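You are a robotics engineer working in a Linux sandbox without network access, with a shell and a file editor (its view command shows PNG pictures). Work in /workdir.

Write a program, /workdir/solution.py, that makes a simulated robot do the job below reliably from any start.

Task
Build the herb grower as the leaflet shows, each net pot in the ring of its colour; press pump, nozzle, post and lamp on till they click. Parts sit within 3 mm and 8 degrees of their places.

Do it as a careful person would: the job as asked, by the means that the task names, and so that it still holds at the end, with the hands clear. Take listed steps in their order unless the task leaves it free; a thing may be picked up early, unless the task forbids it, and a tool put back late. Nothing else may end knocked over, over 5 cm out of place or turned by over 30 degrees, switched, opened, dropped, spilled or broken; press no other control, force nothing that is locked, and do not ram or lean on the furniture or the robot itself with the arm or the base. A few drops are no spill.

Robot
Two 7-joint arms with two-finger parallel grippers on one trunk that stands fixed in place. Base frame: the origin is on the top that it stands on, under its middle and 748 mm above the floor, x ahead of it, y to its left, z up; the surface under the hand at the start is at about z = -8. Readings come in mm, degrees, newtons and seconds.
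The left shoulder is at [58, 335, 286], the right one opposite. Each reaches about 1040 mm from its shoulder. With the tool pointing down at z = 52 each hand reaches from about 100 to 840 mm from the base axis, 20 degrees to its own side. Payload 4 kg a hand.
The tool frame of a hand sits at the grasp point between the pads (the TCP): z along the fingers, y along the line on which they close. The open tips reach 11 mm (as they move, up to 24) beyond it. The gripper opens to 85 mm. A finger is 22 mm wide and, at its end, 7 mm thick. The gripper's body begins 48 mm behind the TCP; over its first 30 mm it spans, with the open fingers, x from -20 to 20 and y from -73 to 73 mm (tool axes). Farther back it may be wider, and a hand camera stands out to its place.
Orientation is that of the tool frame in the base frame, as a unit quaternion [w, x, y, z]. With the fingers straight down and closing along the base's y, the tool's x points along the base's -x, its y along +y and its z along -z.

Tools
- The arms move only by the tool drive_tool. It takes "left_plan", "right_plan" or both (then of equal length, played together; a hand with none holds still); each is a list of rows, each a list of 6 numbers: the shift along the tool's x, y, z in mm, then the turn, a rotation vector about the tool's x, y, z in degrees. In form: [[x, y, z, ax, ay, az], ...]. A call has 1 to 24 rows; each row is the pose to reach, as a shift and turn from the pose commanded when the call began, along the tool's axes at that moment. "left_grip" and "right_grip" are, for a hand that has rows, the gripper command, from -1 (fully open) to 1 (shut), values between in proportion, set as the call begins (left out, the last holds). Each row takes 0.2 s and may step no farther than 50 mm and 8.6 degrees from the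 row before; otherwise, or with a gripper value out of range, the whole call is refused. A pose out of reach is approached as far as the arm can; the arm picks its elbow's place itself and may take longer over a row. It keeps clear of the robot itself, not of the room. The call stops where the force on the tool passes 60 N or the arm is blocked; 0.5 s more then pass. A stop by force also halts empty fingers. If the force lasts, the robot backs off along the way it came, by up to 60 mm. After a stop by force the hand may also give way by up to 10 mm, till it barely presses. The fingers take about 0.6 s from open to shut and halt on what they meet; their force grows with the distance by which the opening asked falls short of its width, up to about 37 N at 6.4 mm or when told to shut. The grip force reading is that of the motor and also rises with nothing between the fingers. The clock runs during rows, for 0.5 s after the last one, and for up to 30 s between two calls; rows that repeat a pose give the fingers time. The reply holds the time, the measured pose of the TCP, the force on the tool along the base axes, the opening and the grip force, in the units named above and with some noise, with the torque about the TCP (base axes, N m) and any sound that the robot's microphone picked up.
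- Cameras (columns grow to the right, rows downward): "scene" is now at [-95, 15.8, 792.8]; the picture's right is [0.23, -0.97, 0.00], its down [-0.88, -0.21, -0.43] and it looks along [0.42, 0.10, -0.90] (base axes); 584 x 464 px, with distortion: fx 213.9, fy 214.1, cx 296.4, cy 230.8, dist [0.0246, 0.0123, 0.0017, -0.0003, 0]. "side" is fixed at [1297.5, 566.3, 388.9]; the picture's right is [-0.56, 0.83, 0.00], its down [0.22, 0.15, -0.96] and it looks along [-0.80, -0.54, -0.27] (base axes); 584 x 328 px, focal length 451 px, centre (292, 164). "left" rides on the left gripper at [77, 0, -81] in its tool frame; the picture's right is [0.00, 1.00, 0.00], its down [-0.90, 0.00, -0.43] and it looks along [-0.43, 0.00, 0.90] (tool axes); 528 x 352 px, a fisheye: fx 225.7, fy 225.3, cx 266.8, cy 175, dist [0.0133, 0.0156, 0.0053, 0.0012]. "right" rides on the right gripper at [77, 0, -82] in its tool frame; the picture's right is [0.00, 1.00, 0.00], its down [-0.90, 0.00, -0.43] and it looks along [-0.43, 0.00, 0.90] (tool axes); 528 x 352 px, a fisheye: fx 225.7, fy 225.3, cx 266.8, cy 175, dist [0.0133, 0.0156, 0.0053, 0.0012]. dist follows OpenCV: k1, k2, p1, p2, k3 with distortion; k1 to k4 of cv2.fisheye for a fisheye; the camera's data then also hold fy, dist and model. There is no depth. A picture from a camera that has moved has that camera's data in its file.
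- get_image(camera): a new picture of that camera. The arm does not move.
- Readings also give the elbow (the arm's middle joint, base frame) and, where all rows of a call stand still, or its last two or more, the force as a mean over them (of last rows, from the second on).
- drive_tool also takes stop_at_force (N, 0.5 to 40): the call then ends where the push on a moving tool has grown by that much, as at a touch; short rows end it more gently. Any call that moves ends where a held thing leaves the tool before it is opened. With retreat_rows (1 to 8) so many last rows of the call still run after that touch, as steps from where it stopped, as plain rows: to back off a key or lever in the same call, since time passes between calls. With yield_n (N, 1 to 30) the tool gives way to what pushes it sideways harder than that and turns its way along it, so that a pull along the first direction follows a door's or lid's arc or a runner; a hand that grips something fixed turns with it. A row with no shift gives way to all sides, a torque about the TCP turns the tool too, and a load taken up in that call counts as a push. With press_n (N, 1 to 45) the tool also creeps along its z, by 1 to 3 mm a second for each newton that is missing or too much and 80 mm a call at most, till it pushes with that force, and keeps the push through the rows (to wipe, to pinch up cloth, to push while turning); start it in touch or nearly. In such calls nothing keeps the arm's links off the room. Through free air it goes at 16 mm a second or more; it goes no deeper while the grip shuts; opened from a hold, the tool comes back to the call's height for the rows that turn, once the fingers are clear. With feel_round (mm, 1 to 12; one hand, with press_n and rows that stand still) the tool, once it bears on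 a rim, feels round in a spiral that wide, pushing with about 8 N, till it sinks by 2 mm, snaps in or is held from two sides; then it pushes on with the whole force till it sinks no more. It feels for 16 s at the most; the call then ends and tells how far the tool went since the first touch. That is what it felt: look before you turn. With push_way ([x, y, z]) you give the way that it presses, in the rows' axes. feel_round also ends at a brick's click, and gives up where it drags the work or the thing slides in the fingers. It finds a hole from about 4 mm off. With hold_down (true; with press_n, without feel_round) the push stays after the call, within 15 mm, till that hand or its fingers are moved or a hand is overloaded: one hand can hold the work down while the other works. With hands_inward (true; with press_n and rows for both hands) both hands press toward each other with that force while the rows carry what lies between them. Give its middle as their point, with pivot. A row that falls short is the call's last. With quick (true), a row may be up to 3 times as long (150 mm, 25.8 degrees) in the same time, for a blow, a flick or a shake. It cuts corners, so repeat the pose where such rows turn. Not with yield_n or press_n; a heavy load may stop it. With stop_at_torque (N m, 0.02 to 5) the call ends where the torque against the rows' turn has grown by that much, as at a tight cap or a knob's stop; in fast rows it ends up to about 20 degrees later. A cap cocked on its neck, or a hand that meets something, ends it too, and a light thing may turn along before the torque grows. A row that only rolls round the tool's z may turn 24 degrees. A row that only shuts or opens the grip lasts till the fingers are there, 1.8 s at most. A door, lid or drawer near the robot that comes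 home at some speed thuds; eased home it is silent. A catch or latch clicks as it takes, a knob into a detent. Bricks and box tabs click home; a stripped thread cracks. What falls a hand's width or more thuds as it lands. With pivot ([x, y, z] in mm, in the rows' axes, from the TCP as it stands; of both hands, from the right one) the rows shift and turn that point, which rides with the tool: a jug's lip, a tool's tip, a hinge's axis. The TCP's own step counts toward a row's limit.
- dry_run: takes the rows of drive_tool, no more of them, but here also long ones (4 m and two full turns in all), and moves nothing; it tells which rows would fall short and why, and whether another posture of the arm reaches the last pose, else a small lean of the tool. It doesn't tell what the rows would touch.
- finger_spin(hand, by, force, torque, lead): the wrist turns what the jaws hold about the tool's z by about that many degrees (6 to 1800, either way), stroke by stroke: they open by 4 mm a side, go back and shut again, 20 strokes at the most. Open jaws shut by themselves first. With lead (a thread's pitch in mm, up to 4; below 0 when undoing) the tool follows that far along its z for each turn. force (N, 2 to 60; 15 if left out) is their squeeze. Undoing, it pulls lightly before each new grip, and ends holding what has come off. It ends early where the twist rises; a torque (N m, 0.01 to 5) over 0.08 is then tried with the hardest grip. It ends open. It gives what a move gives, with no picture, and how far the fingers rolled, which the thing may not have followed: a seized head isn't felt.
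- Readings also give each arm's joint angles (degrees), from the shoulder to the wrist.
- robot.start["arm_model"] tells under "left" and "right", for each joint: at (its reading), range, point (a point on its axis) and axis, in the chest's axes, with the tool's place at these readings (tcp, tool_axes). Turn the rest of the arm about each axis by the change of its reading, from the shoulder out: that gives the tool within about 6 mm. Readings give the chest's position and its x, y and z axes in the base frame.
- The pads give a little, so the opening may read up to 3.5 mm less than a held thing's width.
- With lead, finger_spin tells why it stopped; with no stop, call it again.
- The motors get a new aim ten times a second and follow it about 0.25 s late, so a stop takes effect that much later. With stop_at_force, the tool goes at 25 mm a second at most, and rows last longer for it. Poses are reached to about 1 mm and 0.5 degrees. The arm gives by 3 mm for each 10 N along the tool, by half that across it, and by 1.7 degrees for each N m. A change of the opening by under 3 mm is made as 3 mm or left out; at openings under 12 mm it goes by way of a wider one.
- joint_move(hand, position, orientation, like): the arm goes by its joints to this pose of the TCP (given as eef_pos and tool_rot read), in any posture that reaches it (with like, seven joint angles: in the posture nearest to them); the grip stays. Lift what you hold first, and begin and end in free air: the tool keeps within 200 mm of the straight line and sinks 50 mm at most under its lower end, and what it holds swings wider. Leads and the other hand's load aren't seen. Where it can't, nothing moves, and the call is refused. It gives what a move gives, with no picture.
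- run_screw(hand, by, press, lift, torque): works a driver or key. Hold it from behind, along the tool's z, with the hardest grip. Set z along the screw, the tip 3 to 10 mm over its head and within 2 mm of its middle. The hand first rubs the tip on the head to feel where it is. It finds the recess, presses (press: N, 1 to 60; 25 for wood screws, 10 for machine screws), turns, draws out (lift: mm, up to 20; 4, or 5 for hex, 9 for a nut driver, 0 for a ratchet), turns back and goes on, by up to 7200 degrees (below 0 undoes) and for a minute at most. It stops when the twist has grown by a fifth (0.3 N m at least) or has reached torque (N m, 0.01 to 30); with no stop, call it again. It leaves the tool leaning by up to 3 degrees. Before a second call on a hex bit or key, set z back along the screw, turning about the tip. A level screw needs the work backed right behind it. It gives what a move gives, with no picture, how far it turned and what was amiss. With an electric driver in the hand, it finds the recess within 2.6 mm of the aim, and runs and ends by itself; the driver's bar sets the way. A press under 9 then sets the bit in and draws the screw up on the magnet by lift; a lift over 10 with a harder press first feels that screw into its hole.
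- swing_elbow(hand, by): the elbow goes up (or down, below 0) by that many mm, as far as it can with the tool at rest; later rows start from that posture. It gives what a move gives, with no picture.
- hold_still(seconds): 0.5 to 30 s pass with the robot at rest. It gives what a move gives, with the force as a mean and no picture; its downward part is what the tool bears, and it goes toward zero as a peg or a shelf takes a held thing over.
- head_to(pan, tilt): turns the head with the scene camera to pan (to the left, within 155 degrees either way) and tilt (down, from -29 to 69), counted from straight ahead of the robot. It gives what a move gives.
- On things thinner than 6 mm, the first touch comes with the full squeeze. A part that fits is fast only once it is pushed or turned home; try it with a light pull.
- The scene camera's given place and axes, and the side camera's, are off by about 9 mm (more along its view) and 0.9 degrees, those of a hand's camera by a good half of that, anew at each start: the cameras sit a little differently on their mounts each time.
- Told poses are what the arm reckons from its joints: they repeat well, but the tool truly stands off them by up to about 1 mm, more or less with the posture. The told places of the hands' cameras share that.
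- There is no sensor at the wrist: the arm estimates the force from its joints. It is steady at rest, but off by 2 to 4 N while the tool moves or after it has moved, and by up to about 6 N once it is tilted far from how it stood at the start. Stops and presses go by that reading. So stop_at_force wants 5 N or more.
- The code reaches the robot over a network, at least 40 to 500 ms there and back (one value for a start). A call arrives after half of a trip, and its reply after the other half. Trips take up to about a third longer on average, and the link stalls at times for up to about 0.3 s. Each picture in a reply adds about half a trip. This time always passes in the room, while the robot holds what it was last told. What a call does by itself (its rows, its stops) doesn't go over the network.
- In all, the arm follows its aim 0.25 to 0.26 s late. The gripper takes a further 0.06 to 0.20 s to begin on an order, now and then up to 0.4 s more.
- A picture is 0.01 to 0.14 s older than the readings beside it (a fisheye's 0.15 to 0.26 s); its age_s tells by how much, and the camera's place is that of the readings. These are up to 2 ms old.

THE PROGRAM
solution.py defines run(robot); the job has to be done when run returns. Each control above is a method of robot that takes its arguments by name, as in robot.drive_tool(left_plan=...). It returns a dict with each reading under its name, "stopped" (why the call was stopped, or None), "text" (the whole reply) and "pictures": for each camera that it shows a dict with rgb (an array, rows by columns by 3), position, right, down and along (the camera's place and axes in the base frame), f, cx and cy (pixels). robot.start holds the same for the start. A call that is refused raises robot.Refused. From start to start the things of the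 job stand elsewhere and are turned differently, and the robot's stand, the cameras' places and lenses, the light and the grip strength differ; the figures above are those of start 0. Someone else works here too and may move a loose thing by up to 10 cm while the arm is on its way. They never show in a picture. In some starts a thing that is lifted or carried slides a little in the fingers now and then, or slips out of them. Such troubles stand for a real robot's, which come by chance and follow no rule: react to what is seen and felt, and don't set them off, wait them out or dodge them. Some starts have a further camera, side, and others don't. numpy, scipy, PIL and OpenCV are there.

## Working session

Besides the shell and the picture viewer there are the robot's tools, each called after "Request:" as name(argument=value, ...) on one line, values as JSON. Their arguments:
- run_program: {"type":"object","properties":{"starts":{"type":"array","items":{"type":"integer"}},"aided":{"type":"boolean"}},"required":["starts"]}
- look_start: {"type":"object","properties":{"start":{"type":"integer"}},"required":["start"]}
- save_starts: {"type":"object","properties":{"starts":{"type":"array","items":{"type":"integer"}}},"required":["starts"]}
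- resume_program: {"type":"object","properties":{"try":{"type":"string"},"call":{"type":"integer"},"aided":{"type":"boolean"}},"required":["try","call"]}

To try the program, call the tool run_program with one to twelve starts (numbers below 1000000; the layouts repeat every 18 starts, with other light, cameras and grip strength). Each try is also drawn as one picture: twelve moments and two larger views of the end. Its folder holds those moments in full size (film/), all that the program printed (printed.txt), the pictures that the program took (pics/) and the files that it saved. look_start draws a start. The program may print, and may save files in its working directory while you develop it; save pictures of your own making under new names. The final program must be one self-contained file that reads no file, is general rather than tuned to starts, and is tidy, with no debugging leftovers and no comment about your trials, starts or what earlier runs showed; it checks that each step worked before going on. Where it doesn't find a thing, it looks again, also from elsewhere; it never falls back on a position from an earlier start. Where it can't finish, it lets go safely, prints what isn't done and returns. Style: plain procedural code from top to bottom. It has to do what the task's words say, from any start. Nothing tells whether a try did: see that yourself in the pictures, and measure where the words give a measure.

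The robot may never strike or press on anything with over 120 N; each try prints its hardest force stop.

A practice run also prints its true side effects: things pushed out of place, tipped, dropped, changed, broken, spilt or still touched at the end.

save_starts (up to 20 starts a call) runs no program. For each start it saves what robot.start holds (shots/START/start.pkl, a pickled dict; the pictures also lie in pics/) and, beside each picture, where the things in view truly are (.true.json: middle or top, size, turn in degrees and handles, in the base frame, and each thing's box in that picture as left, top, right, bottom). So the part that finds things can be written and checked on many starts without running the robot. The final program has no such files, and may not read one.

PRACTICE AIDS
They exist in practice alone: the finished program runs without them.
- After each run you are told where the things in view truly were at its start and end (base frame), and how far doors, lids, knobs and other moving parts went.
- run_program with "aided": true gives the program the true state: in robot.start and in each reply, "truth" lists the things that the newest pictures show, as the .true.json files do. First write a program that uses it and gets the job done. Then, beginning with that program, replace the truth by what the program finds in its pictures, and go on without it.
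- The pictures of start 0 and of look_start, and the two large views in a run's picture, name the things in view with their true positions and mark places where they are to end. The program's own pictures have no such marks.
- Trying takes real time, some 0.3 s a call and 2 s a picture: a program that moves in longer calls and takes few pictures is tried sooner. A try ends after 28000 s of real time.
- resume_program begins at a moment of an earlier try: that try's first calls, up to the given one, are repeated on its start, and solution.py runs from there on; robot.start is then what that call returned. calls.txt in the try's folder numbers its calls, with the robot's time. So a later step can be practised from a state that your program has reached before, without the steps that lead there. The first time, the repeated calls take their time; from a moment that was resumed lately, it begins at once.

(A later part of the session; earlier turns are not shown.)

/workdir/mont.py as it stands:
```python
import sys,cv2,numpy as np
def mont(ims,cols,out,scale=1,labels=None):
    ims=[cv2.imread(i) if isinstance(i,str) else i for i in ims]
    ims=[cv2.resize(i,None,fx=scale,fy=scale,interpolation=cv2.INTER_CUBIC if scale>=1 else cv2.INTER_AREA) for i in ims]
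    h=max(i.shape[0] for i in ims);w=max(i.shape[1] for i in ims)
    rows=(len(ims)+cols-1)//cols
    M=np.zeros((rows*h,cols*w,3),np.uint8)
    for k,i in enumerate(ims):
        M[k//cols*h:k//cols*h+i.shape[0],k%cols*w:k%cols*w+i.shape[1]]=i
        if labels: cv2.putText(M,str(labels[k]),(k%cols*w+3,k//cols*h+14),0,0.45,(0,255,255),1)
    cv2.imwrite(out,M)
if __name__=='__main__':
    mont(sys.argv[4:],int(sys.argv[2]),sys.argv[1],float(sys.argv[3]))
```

Request:
run_program(starts=[5,6,7,8,10,11,12,13,14,15,16,17], aided=true)

```text
start 5: the program ran to its end; ended at 74 s after 40 calls; force stops 0; side effects: none; picture: runs/009_start5/film.png
truly, at the start (base frame, mm): herb grower tank middle [515.0, -139.0, 30.0], turned 95.0 degrees; filter block middle [629.0, 192.0, 12.0], turned -168.0 degrees; level float middle [446.0, 106.0, 36.0], turned -167.0 degrees; planting deck middle [356.0, 230.0, 9.0], turned 106.0 degrees; green net pot middle [589.0, 331.0, 18.0], turned 8.0 degrees; peat pellet middle [643.0, -97.0, 21.0], turned -165.0 degrees; seedling dome middle [586.0, 127.0, 11.0], turned 103.0 degrees; yellow net pot middle [607.0, 252.0, 18.0], turned 14.0 degrees; peat pellet middle [535.0, 126.0, 21.0], turned -167.0 degrees; seedling dome middle [555.0, 25.0, 11.0], turned -165.0 degrees; purple net pot middle [658.0, -285.0, 18.0], turned 37.0 degrees; peat pellet middle [696.0, -217.0, 21.0], turned 39.0 degrees; seedling dome middle [683.0, -150.0, 11.0], turned -178.0 degrees; red net pot middle [632.0, 69.0, 18.0], turned -70.0 degrees; peat pellet middle [710.0, -260.0, 21.0], turned 95.0 degrees; seedling dome middle [488.0, 10.0, 11.0], turned 178.0 degrees
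truly, at the end (base frame, mm): herb grower tank middle [515.0, -139.0, 30.0], turned 95.0 degrees; filter block middle [629.0, 192.0, 12.0], turned -168.0 degrees; level float middle [446.0, 106.0, 36.0], turned -167.0 degrees; planting deck middle [356.0, 230.0, 9.0], turned 106.0 degrees; green net pot middle [589.0, 331.0, 18.0], turned 8.0 degrees; peat pellet middle [643.0, -97.0, 21.0], turned -165.0 degrees; seedling dome middle [586.0, 127.0, 11.0], turned 103.0 degrees; yellow net pot middle [607.0, 252.0, 18.0], turned 14.0 degrees; peat pellet middle [535.0, 126.0, 21.0], turned -167.0 degrees; seedling dome middle [555.0, 25.0, 11.0], turned -165.0 degrees; purple net pot middle [658.0, -285.0, 18.0], turned 37.0 degrees; peat pellet middle [696.0, -217.0, 21.0], turned 39.0 degrees; seedling dome middle [683.0, -150.0, 11.0], turned -178.0 degrees; red net pot middle [632.0, 69.0, 18.0], turned -70.0 degrees; peat pellet middle [710.0, -260.0, 21.0], turned 95.0 degrees; seedling dome middle [488.0, 10.0, 11.0], turned 178.0 degrees
/workdir/runs/009_start5 True 2
73.3 68.83188486099243

start 6: the program ran to its end; ended at 67 s after 40 calls; force stops 0; side effects: none; picture: runs/009_start6/film.png
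truly, at the start (base frame, mm): herb grower tank middle [461.0, -33.0, 32.0], turned 88.0 degrees; filter block middle [697.0, 161.0, 14.0], turned 154.0 degrees; level float middle [553.0, 192.0, 38.0], turned 170.0 degrees; planting deck middle [349.0, 354.0, 11.0], turned 95.0 degrees; green net pot middle [718.0, 336.0, 20.0], turned -9.0 degrees; peat pellet middle [608.0, -62.0, 23.0], turned 170.0 degrees; seedling dome middle [640.0, 166.0, 13.0], turned 80.0 degrees; yellow net pot middle [707.0, 266.0, 20.0], turned -15.0 degrees; peat pellet middle [502.0, 290.0, 23.0], turned -132.0 degrees; seedling dome middle [566.0, 98.0, 13.0], turned 170.0 degrees; purple net pot middle [552.0, -223.0, 20.0], turned -154.0 degrees; peat pellet middle [608.0, -130.0, 23.0], turned 176.0 degrees; seedling dome middle [449.0, -205.0, 13.0], turned 80.0 degrees; red net pot middle [655.0, 94.0, 20.0], turned 138.0 degrees; peat pellet middle [591.0, -172.0, 23.0], turned 86.0 degrees; seedling dome middle [507.0, 109.0, 13.0], turned 170.0 degrees
truly, at the end (base frame, mm): herb grower tank middle [461.0, -33.0, 32.0], turned 88.0 degrees; filter block middle [697.0, 161.0, 14.0], turned 154.0 degrees; level float middle [553.0, 192.0, 38.0], turned 170.0 degrees; planting deck middle [349.0, 354.0, 11.0], turned 95.0 degrees; green net pot middle [718.0, 336.0, 20.0], turned -9.0 degrees; peat pellet middle [608.0, -62.0, 23.0], turned 170.0 degrees; seedling dome middle [640.0, 166.0, 13.0], turned 80.0 degrees; yellow net pot middle [707.0, 266.0, 20.0], turned -15.0 degrees; peat pellet middle [502.0, 290.0, 23.0], turned -132.0 degrees; seedling dome middle [566.0, 98.0, 13.0], turned 170.0 degrees; purple net pot middle [552.0, -223.0, 20.0], turned -154.0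 degrees; peat pellet middle [608.0, -130.0, 23.0], turned 176.0 degrees; seedling dome middle [449.0, -205.0, 13.0], turned 80.0 degrees; red net pot middle [655.0, 94.0, 20.0], turned 138.0 degrees; peat pellet middle [591.0, -172.0, 23.0], turned 86.0 degrees; seedling dome middle [507.0, 109.0, 13.0], turned 170.0 degrees
/workdir/runs/009_start6 True 2
67.3 65.01814532279968

start 7: the program ran to its end; ended at 79 s after 47 calls; force stops 0; side effects: none; picture: runs/009_start7/film.png
truly, at the start (base frame, mm): herb grower tank middle [462.0, 36.0, 30.0], turned 100.0 degrees; filter block middle [557.0, 361.0, 12.0], turned -155.0 degrees; level float middle [432.0, 296.0, 36.0], turned -168.0 degrees; planting deck middle [275.0, 387.0, 9.0], turned -91.0 degrees; green net pot middle [524.0, 487.0, 18.0], turned 6.0 degrees; peat pellet middle [587.0, 80.0, 21.0], turned -171.0 degrees; seedling dome middle [538.0, 282.0, 11.0], turned 94.0 degrees; yellow net pot middle [537.0, 422.0, 18.0], turned 12.0 degrees; peat pellet middle [471.0, 305.0, 21.0], turned -168.0 degrees; seedling dome middle [496.0, 197.0, 11.0], turned 177.0 degrees; purple net pot middle [584.0, -118.0, 18.0], turned 38.0 degrees; peat pellet middle [639.0, -90.0, 21.0], turned 13.0 degrees; seedling dome middle [491.0, -111.0, 11.0], turned 102.0 degrees; red net pot middle [583.0, 217.0, 18.0], turned 144.0 degrees; peat pellet middle [602.0, 31.0, 21.0], turned 112.0 degrees; seedling dome middle [417.0, 196.0, 11.0], turned -174.0 degrees
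truly, at the end (base frame, mm): herb grower tank middle [462.0, 36.0, 30.0], turned 100.0 degrees; filter block middle [557.0, 361.0, 12.0], turned -155.0 degrees; level float middle [432.0, 296.0, 36.0], turned -168.0 degrees; planting deck middle [275.0, 387.0, 9.0], turned -91.0 degrees; green net pot middle [524.0, 487.0, 18.0], turned 6.0 degrees; peat pellet middle [587.0, 80.0, 21.0], turned -171.0 degrees; seedling dome middle [538.0, 282.0, 11.0], turned 94.0 degrees; yellow net pot middle [537.0, 422.0, 18.0], turned 12.0 degrees; peat pellet middle [471.0, 305.0, 21.0], turned -168.0 degrees; seedling dome middle [496.0, 197.0, 11.0], turned 177.0 degrees; purple net pot middle [584.0, -118.0, 18.0], turned 38.0 degrees; peat pellet middle [639.0, -90.0, 21.0], turned 13.0 degrees; seedling dome middle [491.0, -111.0, 11.0], turned 102.0 degrees; red net pot middle [583.0, 217.0, 18.0], turned 144.0 degrees; peat pellet middle [602.0, 31.0, 21.0], turned 112.0 degrees; seedling dome middle [417.0, 196.0, 11.0], turned -174.0 degrees
/workdir/runs/009_start7 True 2
78.7 74.41695618629456

start 8: the program ran to its end; ended at 98 s after 47 calls; force stops 0; side effects: none; picture: runs/009_start8/film.png
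truly, at the start (base frame, mm): herb grower tank middle [496.0, 27.0, 32.0], turned 103.0 degrees; filter block middle [620.0, 302.0, 14.0], turned 20.0 degrees; level float middle [411.0, 283.0, 38.0], turned -164.0 degrees; planting deck middle [227.0, 376.0, 11.0], turned -96.0 degrees; green net pot middle [576.0, 461.0, 20.0], turned 5.0 degrees; peat pellet middle [643.0, 55.0, 23.0], turned 171.0 degrees; seedling dome middle [568.0, 276.0, 13.0], turned 102.0 degrees; yellow net pot middle [604.0, 374.0, 20.0], turned 16.0 degrees; peat pellet middle [517.0, 276.0, 23.0], turned -168.0 degrees; seedling dome middle [526.0, 186.0, 13.0], turned -168.0 degrees; purple net pot middle [616.0, -142.0, 20.0], turned 23.0 degrees; peat pellet middle [663.0, -76.0, 23.0], turned 20.0 degrees; seedling dome middle [532.0, -140.0, 13.0], turned 102.0 degrees; red net pot middle [604.0, 219.0, 20.0], turned -11.0 degrees; peat pellet middle [694.0, -157.0, 23.0], turned 107.0 degrees; seedling dome middle [454.0, 170.0, 13.0], turned -168.0 degrees
truly, at the end (base frame, mm): herb grower tank middle [496.0, 27.0, 32.0], turned 103.0 degrees; filter block middle [620.0, 302.0, 14.0], turned 20.0 degrees; level float middle [411.0, 283.0, 38.0], turned -164.0 degrees; planting deck middle [227.0, 376.0, 11.0], turned -96.0 degrees; green net pot middle [576.0, 461.0, 20.0], turned 5.0 degrees; peat pellet middle [643.0, 55.0, 23.0], turned 171.0 degrees; seedling dome middle [568.0, 276.0, 13.0], turned 102.0 degrees; yellow net pot middle [604.0, 374.0, 20.0], turned 16.0 degrees; peat pellet middle [517.0, 276.0, 23.0], turned -168.0 degrees; seedling dome middle [526.0, 186.0, 13.0], turned -168.0 degrees; purple net pot middle [616.0, -142.0, 20.0], turned 23.0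 degrees; peat pellet middle [663.0, -76.0, 23.0], turned 20.0 degrees; seedling dome middle [532.0, -140.0, 13.0], turned 102.0 degrees; red net pot middle [604.0, 219.0, 20.0], turned -11.0 degrees; peat pellet middle [694.0, -157.0, 23.0], turned 107.0 degrees; seedling dome middle [454.0, 170.0, 13.0], turned -168.0 degrees
/workdir/runs/009_start8 True 2
97.0 83.18999981880188

start 10: the program ran to its end; ended at 72 s after 43 calls; force stops 0; side effects: none; picture: runs/009_start10/film.png
truly, at the start (base frame, mm): herb grower tank middle [468.0, 31.0, 26.0], turned 106.0 degrees; filter block middle [610.0, 359.0, 8.0], turned 180.0 degrees; level float middle [474.0, 291.0, 32.0], turned -170.0 degrees; planting deck middle [335.0, 381.0, 6.0], turned 90.0 degrees; green net pot middle [590.0, 479.0, 14.0], turned 15.0 degrees; peat pellet middle [643.0, -49.0, 18.0], turned 162.0 degrees; seedling dome middle [565.0, 297.0, 8.0], turned 100.0 degrees; yellow net pot middle [585.0, 412.0, 14.0], turned 10.0 degrees; peat pellet middle [514.0, 298.0, 18.0], turned -170.0 degrees; seedling dome middle [534.0, 194.0, 8.0], turned -168.0 degrees; purple net pot middle [599.0, -136.0, 14.0], turned 2.0 degrees; peat pellet middle [611.0, 17.0, 18.0], turned -84.0 degrees; seedling dome middle [516.0, -118.0, 8.0], turned 100.0 degrees; red net pot middle [615.0, 237.0, 14.0], turned 15.0 degrees; peat pellet middle [674.0, -127.0, 18.0], turned -146.0 degrees; seedling dome middle [459.0, 186.0, 8.0], turned -169.0 degrees
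truly, at the end (base frame, mm): herb grower tank middle [468.0, 31.0, 26.0], turned 106.0 degrees; filter block middle [610.0, 359.0, 8.0], turned 180.0 degrees; level float middle [474.0, 291.0, 32.0], turned -170.0 degrees; planting deck middle [335.0, 381.0, 6.0], turned 90.0 degrees; green net pot middle [590.0, 479.0, 14.0], turned 15.0 degrees; peat pellet middle [643.0, -49.0, 18.0], turned 162.0 degrees; seedling dome middle [565.0, 297.0, 8.0], turned 100.0 degrees; yellow net pot middle [585.0, 412.0, 14.0], turned 10.0 degrees; peat pellet middle [514.0, 298.0, 18.0], turned -170.0 degrees; seedling dome middle [534.0, 194.0, 8.0], turned -168.0 degrees; purple net pot middle [599.0, -136.0, 14.0], turned 2.0 degrees; peat pellet middle [611.0, 17.0, 18.0], turned -84.0 degrees; seedling dome middle [516.0, -118.0, 8.0], turned 100.0 degrees; red net pot middle [615.0, 237.0, 14.0], turned 15.0 degrees; peat pellet middle [674.0, -127.0, 18.0], turned -146.0 degrees; seedling dome middle [459.0, 186.0, 8.0], turned -169.0 degrees
/workdir/runs/009_start10 True 2
72.3 65.05151343345642

start 11: the program ran to its end; ended at 106 s after 49 calls; force stops 0; side effects: none; picture: runs/009_start11/film.png
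truly, at the start (base frame, mm): herb grower tank middle [431.0, 16.0, 34.0], turned 99.0 degrees; filter block middle [599.0, 336.0, 16.0], turned 180.0 degrees; level float middle [460.0, 277.0, 40.0], turned -175.0 degrees; planting deck middle [307.0, 350.0, 13.0], turned -4.0 degrees; green net pot middle [583.0, 476.0, 22.0], turned 1.0 degrees; peat pellet middle [597.0, -61.0, 25.0], turned -12.0 degrees; seedling dome middle [559.0, 262.0, 15.0], turned 96.0 degrees; yellow net pot middle [591.0, 391.0, 22.0], turned 4.0 degrees; peat pellet middle [500.0, 281.0, 25.0], turned -175.0 degrees; seedling dome middle [524.0, 178.0, 15.0], turned -147.0 degrees; purple net pot middle [557.0, -132.0, 22.0], turned 6.0 degrees; peat pellet middle [613.0, 1.0, 25.0], turned -138.0 degrees; seedling dome middle [469.0, -134.0, 15.0], turned 95.0 degrees; red net pot middle [595.0, 205.0, 22.0], turned 4.0 degrees; peat pellet middle [610.0, -115.0, 25.0], turned 87.0 degrees; seedling dome middle [433.0, 176.0, 15.0], turned -180.0 degrees
truly, at the end (base frame, mm): herb grower tank middle [431.0, 16.0, 34.0], turned 99.0 degrees; filter block middle [599.0, 336.0, 16.0], turned 180.0 degrees; level float middle [460.0, 277.0, 40.0], turned -175.0 degrees; planting deck middle [307.0, 350.0, 13.0], turned -4.0 degrees; green net pot middle [583.0, 476.0, 22.0], turned 1.0 degrees; peat pellet middle [597.0, -61.0, 25.0], turned -12.0 degrees; seedling dome middle [559.0, 262.0, 15.0], turned 96.0 degrees; yellow net pot middle [591.0, 391.0, 22.0], turned 4.0 degrees; peat pellet middle [500.0, 281.0, 25.0], turned -175.0 degrees; seedling dome middle [524.0, 178.0, 15.0], turned -147.0 degrees; purple net pot middle [557.0, -132.0, 22.0], turned 6.0 degrees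; peat pellet middle [613.0, 1.0, 25.0], turned -138.0 degrees; seedling dome middle [469.0, -134.0, 15.0], turned 95.0 degrees; red net pot middle [595.0, 205.0, 22.0], turned 4.0 degrees; peat pellet middle [610.0, -115.0, 25.0], turned 87.0 degrees; seedling dome middle [433.0, 176.0, 15.0], turned -180.0 degrees
/workdir/runs/009_start11 True 2
104.9 85.6482458114624

start 12: the program ran to its end; ended at 82 s after 41 calls; force stops 0; side effects: none; picture: runs/009_start12/film.png
truly, at the start (base frame, mm): herb grower tank middle [461.0, -144.0, 26.0], turned 106.0 degrees; filter block middle [592.0, 186.0, 8.0], turned -161.0 degrees; level float middle [624.0, 3.0, 32.0], turned 9.0 degrees; planting deck middle [252.0, 188.0, 6.0], turned -85.0 degrees; green net pot middle [557.0, 309.0, 14.0], turned 49.0 degrees; peat pellet middle [589.0, -70.0, 18.0], turned -168.0 degrees; seedling dome middle [572.0, 126.0, 8.0], turned 101.0 degrees; yellow net pot middle [563.0, 238.0, 14.0], turned 21.0 degrees; peat pellet middle [521.0, 127.0, 18.0], turned -169.0 degrees; seedling dome middle [510.0, 15.0, 8.0], turned -173.0 degrees; purple net pot middle [625.0, -294.0, 14.0], turned 18.0 degrees; peat pellet middle [629.0, -104.0, 18.0], turned -177.0 degrees; seedling dome middle [529.0, -289.0, 8.0], turned 101.0 degrees; red net pot middle [598.0, 58.0, 14.0], turned -6.0 degrees; peat pellet middle [682.0, -290.0, 18.0], turned 97.0 degrees; seedling dome middle [440.0, 9.0, 8.0], turned 126.0 degrees
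truly, at the end (base frame, mm): herb grower tank middle [461.0, -144.0, 26.0], turned 106.0 degrees; filter block middle [592.0, 186.0, 8.0], turned -161.0 degrees; level float middle [624.0, 3.0, 32.0], turned 9.0 degrees; planting deck middle [252.0, 188.0, 6.0], turned -85.0 degrees; green net pot middle [557.0, 309.0, 14.0], turned 49.0 degrees; peat pellet middle [589.0, -70.0, 18.0], turned -168.0 degrees; seedling dome middle [572.0, 126.0, 8.0], turned 101.0 degrees; yellow net pot middle [563.0, 238.0, 14.0], turned 21.0 degrees; peat pellet middle [521.0, 127.0, 18.0], turned -169.0 degrees; seedling dome middle [510.0, 15.0, 8.0], turned -173.0 degrees; purple net pot middle [625.0, -294.0, 14.0], turned 18.0 degrees; peat pellet middle [629.0, -104.0, 18.0], turned -177.0 degrees; seedling dome middle [529.0, -289.0, 8.0], turned 101.0 degrees; red net pot middle [598.0, 58.0, 14.0], turned -6.0 degrees; peat pellet middle [682.0, -290.0, 18.0], turned 97.0 degrees; seedling dome middle [440.0, 9.0, 8.0], turned 126.0 degrees
/workdir/runs/009_start12 True 2
81.5 76.05055165290833

start 13: the program ran to its end; ended at 75 s after 40 calls; force stops 0; side effects: none; picture: runs/009_start13/film.png
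truly, at the start (base frame, mm): herb grower tank middle [400.0, -74.0, 33.0], turned 75.0 degrees; filter block middle [642.0, 69.0, 15.0], turned 107.0 degrees; level float middle [512.0, 163.0, 39.0], turned 168.0 degrees; planting deck middle [367.0, 294.0, 12.0], turned 13.0 degrees; green net pot middle [687.0, 306.0, 21.0], turned 8.0 degrees; peat pellet middle [567.0, -115.0, 24.0], turned 134.0 degrees; seedling dome middle [599.0, 135.0, 14.0], turned 78.0 degrees; yellow net pot middle [670.0, 231.0, 21.0], turned -10.0 degrees; peat pellet middle [658.0, 172.0, 24.0], turned 88.0 degrees; seedling dome middle [524.0, 69.0, 14.0], turned 168.0 degrees; purple net pot middle [478.0, -265.0, 21.0], turned -30.0 degrees; peat pellet middle [545.0, -173.0, 24.0], turned 79.0 degrees; seedling dome middle [400.0, -232.0, 14.0], turned 78.0 degrees; red net pot middle [584.0, 67.0, 21.0], turned -12.0 degrees; peat pellet middle [540.0, -273.0, 24.0], turned -45.0 degrees; seedling dome middle [434.0, 80.0, 14.0], turned 164.0 degrees
truly, at the end (base frame, mm): herb grower tank middle [400.0, -74.0, 33.0], turned 75.0 degrees; filter block middle [642.0, 69.0, 15.0], turned 107.0 degrees; level float middle [512.0, 163.0, 39.0], turned 168.0 degrees; planting deck middle [367.0, 294.0, 12.0], turned 13.0 degrees; green net pot middle [687.0, 306.0, 21.0], turned 8.0 degrees; peat pellet middle [567.0, -115.0, 24.0], turned 134.0 degrees; seedling dome middle [599.0, 135.0, 14.0], turned 78.0 degrees; yellow net pot middle [670.0, 231.0, 21.0], turned -10.0 degrees; peat pellet middle [658.0, 172.0, 24.0], turned 88.0 degrees; seedling dome middle [524.0, 69.0, 14.0], turned 168.0 degrees; purple net pot middle [478.0, -265.0, 21.0], turned -30.0 degrees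; peat pellet middle [545.0, -173.0, 24.0], turned 79.0 degrees; seedling dome middle [400.0, -232.0, 14.0], turned 78.0 degrees; red net pot middle [584.0, 67.0, 21.0], turned -12.0 degrees; peat pellet middle [540.0, -273.0, 24.0], turned -45.0 degrees; seedling dome middle [434.0, 80.0, 14.0], turned 164.0 degrees
/workdir/runs/009_start13 True 2
74.3 70.002774477005

start 14: the program ran to its end; ended at 77 s after 42 calls; force stops 0; side effects: none; picture: runs/009_start14/film.png
truly, at the start (base frame, mm): herb grower tank middle [488.0, 103.0, 24.0], turned 55.0 degrees; filter block middle [792.0, 182.0, 6.0], turned -128.0 degrees; level float middle [744.0, 213.0, 30.0], turned 144.0 degrees; planting deck middle [565.0, 493.0, 4.0], turned 121.0 degrees; green net pot middle [899.0, 340.0, 12.0], turned -43.0 degrees; peat pellet middle [585.0, -22.0, 16.0], turned -35.0 degrees; seedling dome middle [799.0, 245.0, 6.0], turned 54.0 degrees; yellow net pot middle [835.0, 304.0, 12.0], turned -36.0 degrees; peat pellet middle [710.0, 278.0, 16.0], turned 151.0 degrees; seedling dome middle [647.0, 191.0, 6.0], turned 152.0 degrees; purple net pot middle [468.0, -129.0, 12.0], turned -132.0 degrees; peat pellet middle [658.0, 13.0, 16.0], turned 41.0 degrees; seedling dome middle [428.0, -40.0, 6.0], turned 55.0 degrees; red net pot middle [716.0, 158.0, 12.0], turned -32.0 degrees; peat pellet middle [550.0, -105.0, 16.0], turned 43.0 degrees; seedling dome middle [581.0, 231.0, 6.0], turned -150.0 degrees
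truly, at the end (base frame, mm): herb grower tank middle [488.0, 103.0, 24.0], turned 55.0 degrees; filter block middle [792.0, 182.0, 6.0], turned -128.0 degrees; level float middle [744.0, 213.0, 30.0], turned 144.0 degrees; planting deck middle [565.0, 493.0, 4.0], turned 121.0 degrees; green net pot middle [899.0, 340.0, 12.0], turned -43.0 degrees; peat pellet middle [585.0, -22.0, 16.0], turned -35.0 degrees; seedling dome middle [799.0, 245.0, 6.0], turned 54.0 degrees; yellow net pot middle [835.0, 304.0, 12.0], turned -36.0 degrees; peat pellet middle [710.0, 278.0, 16.0], turned 151.0 degrees; seedling dome middle [647.0, 191.0, 6.0], turned 152.0 degrees; purple net pot middle [468.0, -129.0, 12.0], turned -132.0 degrees; peat pellet middle [658.0, 13.0, 16.0], turned 41.0 degrees; seedling dome middle [428.0, -40.0, 6.0], turned 55.0 degrees; red net pot middle [716.0, 158.0, 12.0], turned -32.0 degrees; peat pellet middle [550.0, -105.0, 16.0], turned 43.0 degrees; seedling dome middle [581.0, 231.0, 6.0], turned -150.0 degrees
/workdir/runs/009_start14 True 2
76.8 74.62159824371338

start 15: the program ran to its end; ended at 77 s after 42 calls; force stops 0; side effects: none; picture: runs/009_start15/film.png
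truly, at the start (base frame, mm): herb grower tank middle [508.0, -100.0, 34.0], turned 80.0 degrees; filter block middle [712.0, 84.0, 16.0], turned 87.0 degrees; level float middle [677.0, -115.0, 40.0], turned 53.0 degrees; planting deck middle [329.0, 315.0, 13.0], turned 50.0 degrees; green net pot middle [739.0, 314.0, 22.0], turned -5.0 degrees; peat pellet middle [635.0, -56.0, 25.0], turned 161.0 degrees; seedling dome middle [661.0, 127.0, 15.0], turned 79.0 degrees; yellow net pot middle [711.0, 200.0, 22.0], turned -34.0 degrees; peat pellet middle [609.0, 148.0, 25.0], turned 164.0 degrees; seedling dome middle [588.0, 59.0, 15.0], turned 169.0 degrees; purple net pot middle [531.0, -245.0, 22.0], turned -11.0 degrees; peat pellet middle [614.0, -165.0, 25.0], turned 171.0 degrees; seedling dome middle [470.0, -244.0, 15.0], turned 79.0 degrees; red net pot middle [649.0, 58.0, 22.0], turned -11.0 degrees; peat pellet middle [576.0, -291.0, 25.0], turned -77.0 degrees; seedling dome middle [527.0, 67.0, 15.0], turned 163.0 degrees
truly, at the end (base frame, mm): herb grower tank middle [508.0, -100.0, 34.0], turned 80.0 degrees; filter block middle [712.0, 84.0, 16.0], turned 87.0 degrees; level float middle [677.0, -115.0, 40.0], turned 53.0 degrees; planting deck middle [329.0, 315.0, 13.0], turned 50.0 degrees; green net pot middle [739.0, 314.0, 22.0], turned -5.0 degrees; peat pellet middle [635.0, -56.0, 25.0], turned 161.0 degrees; seedling dome middle [661.0, 127.0, 15.0], turned 79.0 degrees; yellow net pot middle [711.0, 200.0, 22.0], turned -34.0 degrees; peat pellet middle [609.0, 148.0, 25.0], turned 164.0 degrees; seedling dome middle [588.0, 59.0, 15.0], turned 169.0 degrees; purple net pot middle [531.0, -245.0, 22.0], turned -11.0 degrees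; peat pellet middle [614.0, -165.0, 25.0], turned 171.0 degrees; seedling dome middle [470.0, -244.0, 15.0], turned 79.0 degrees; red net pot middle [649.0, 58.0, 22.0], turned -11.0 degrees; peat pellet middle [576.0, -291.0, 25.0], turned -77.0 degrees; seedling dome middle [527.0, 67.0, 15.0], turned 163.0 degrees
/workdir/runs/009_start15 True 2
76.9 72.32022356987

start 16: the program ran to its end; ended at 69 s after 40 calls; force stops 0; side effects: none; picture: runs/009_start16/film.png
truly, at the start (base frame, mm): herb grower tank middle [451.0, -15.0, 34.0], turned 74.0 degrees; filter block middle [696.0, 231.0, 16.0], turned 170.0 degrees; level float middle [685.0, 131.0, 40.0], turned -37.0 degrees; planting deck middle [423.0, 360.0, 13.0], turned 80.0 degrees; green net pot middle [704.0, 378.0, 22.0], turned 65.0 degrees; peat pellet middle [612.0, -220.0, 25.0], turned 97.0 degrees; seedling dome middle [633.0, 199.0, 15.0], turned 84.0 degrees; yellow net pot middle [695.0, 299.0, 22.0], turned -1.0 degrees; peat pellet middle [585.0, 214.0, 25.0], turned 174.0 degrees; seedling dome middle [566.0, 125.0, 15.0], turned 174.0 degrees; purple net pot middle [535.0, -183.0, 22.0], turned -6.0 degrees; peat pellet middle [565.0, -245.0, 25.0], turned -35.0 degrees; seedling dome middle [475.0, -188.0, 15.0], turned 84.0 degrees; red net pot middle [627.0, 129.0, 22.0], turned -6.0 degrees; peat pellet middle [605.0, -46.0, 25.0], turned 0.0 degrees; seedling dome middle [506.0, 131.0, 15.0], turned 174.0 degrees
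truly, at the end (base frame, mm): herb grower tank middle [451.0, -15.0, 34.0], turned 74.0 degrees; filter block middle [696.0, 231.0, 16.0], turned 170.0 degrees; level float middle [685.0, 131.0, 40.0], turned -37.0 degrees; planting deck middle [423.0, 360.0, 13.0], turned 80.0 degrees; green net pot middle [704.0, 378.0, 22.0], turned 65.0 degrees; peat pellet middle [612.0, -220.0, 25.0], turned 97.0 degrees; seedling dome middle [633.0, 199.0, 15.0], turned 84.0 degrees; yellow net pot middle [695.0, 299.0, 22.0], turned -1.0 degrees; peat pellet middle [585.0, 214.0, 25.0], turned 174.0 degrees; seedling dome middle [566.0, 125.0, 15.0], turned 174.0 degrees; purple net pot middle [535.0, -183.0, 22.0], turned -6.0 degrees; peat pellet middle [565.0, -245.0, 25.0], turned -35.0 degrees; seedling dome middle [475.0, -188.0, 15.0], turned 84.0 degrees; red net pot middle [627.0, 129.0, 22.0], turned -6.0 degrees; peat pellet middle [605.0, -46.0, 25.0], turned 0.0 degrees; seedling dome middle [506.0, 131.0, 15.0], turned 174.0 degrees
/workdir/runs/009_start16 True 2
68.9 66.54473304748535

start 17: the program ran to its end; ended at 69 s after 42 calls; force stops 0; side effects: none; picture: runs/009_start17/film.png
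truly, at the start (base frame, mm): herb grower tank middle [459.0, -92.0, 32.0], turned 78.0 degrees; filter block middle [657.0, 75.0, 14.0], turned 21.0 degrees; level float middle [476.0, 188.0, 38.0], turned 152.0 degrees; planting deck middle [268.0, 328.0, 11.0], turned -179.0 degrees; green net pot middle [672.0, 302.0, 20.0], turned -14.0 degrees; peat pellet middle [586.0, -97.0, 23.0], turned 172.0 degrees; seedling dome middle [629.0, 153.0, 13.0], turned 79.0 degrees; yellow net pot middle [669.0, 218.0, 20.0], turned 5.0 degrees; peat pellet middle [548.0, 184.0, 23.0], turned 161.0 degrees; seedling dome middle [537.0, 61.0, 13.0], turned 172.0 degrees; purple net pot middle [511.0, -275.0, 20.0], turned -20.0 degrees; peat pellet middle [582.0, -194.0, 23.0], turned 20.0 degrees; seedling dome middle [435.0, -247.0, 13.0], turned 82.0 degrees; red net pot middle [598.0, 63.0, 20.0], turned -8.0 degrees; peat pellet middle [573.0, -284.0, 23.0], turned -60.0 degrees; seedling dome middle [451.0, 59.0, 13.0], turned 176.0 degrees
truly, at the end (base frame, mm): herb grower tank middle [459.0, -92.0, 32.0], turned 78.0 degrees; filter block middle [657.0, 75.0, 14.0], turned 21.0 degrees; level float middle [476.0, 188.0, 38.0], turned 152.0 degrees; planting deck middle [268.0, 328.0, 11.0], turned -179.0 degrees; green net pot middle [672.0, 302.0, 20.0], turned -14.0 degrees; peat pellet middle [586.0, -97.0, 23.0], turned 172.0 degrees; seedling dome middle [629.0, 153.0, 13.0], turned 79.0 degrees; yellow net pot middle [669.0, 218.0, 20.0], turned 5.0 degrees; peat pellet middle [548.0, 184.0, 23.0], turned 161.0 degrees; seedling dome middle [537.0, 61.0, 13.0], turned 172.0 degrees; purple net pot middle [511.0, -275.0, 20.0], turned -20.0 degrees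; peat pellet middle [582.0, -194.0, 23.0], turned 20.0 degrees; seedling dome middle [435.0, -247.0, 13.0], turned 82.0 degrees; red net pot middle [598.0, 63.0, 20.0], turned -8.0 degrees; peat pellet middle [573.0, -284.0, 23.0], turned -60.0 degrees; seedling dome middle [451.0, 59.0, 13.0], turned 176.0 degrees
/workdir/runs/009_start17 True 2
69.0 64.38901329040527
```

```bash
cd /workdir; du -sh runs; df -h . | tail -1; python -c "
import pickle
from mont import mont
P=pickle.load(open('runs/008_start1/mypics.pkl','rb'))[0]
mont([p['rgb'][...,::-1] for p in P],4,'v/a.png',.95,list(range(16)))
"
```

```text
509M	runs
/dev/vda        252G  2.2G   79G   3% /
```

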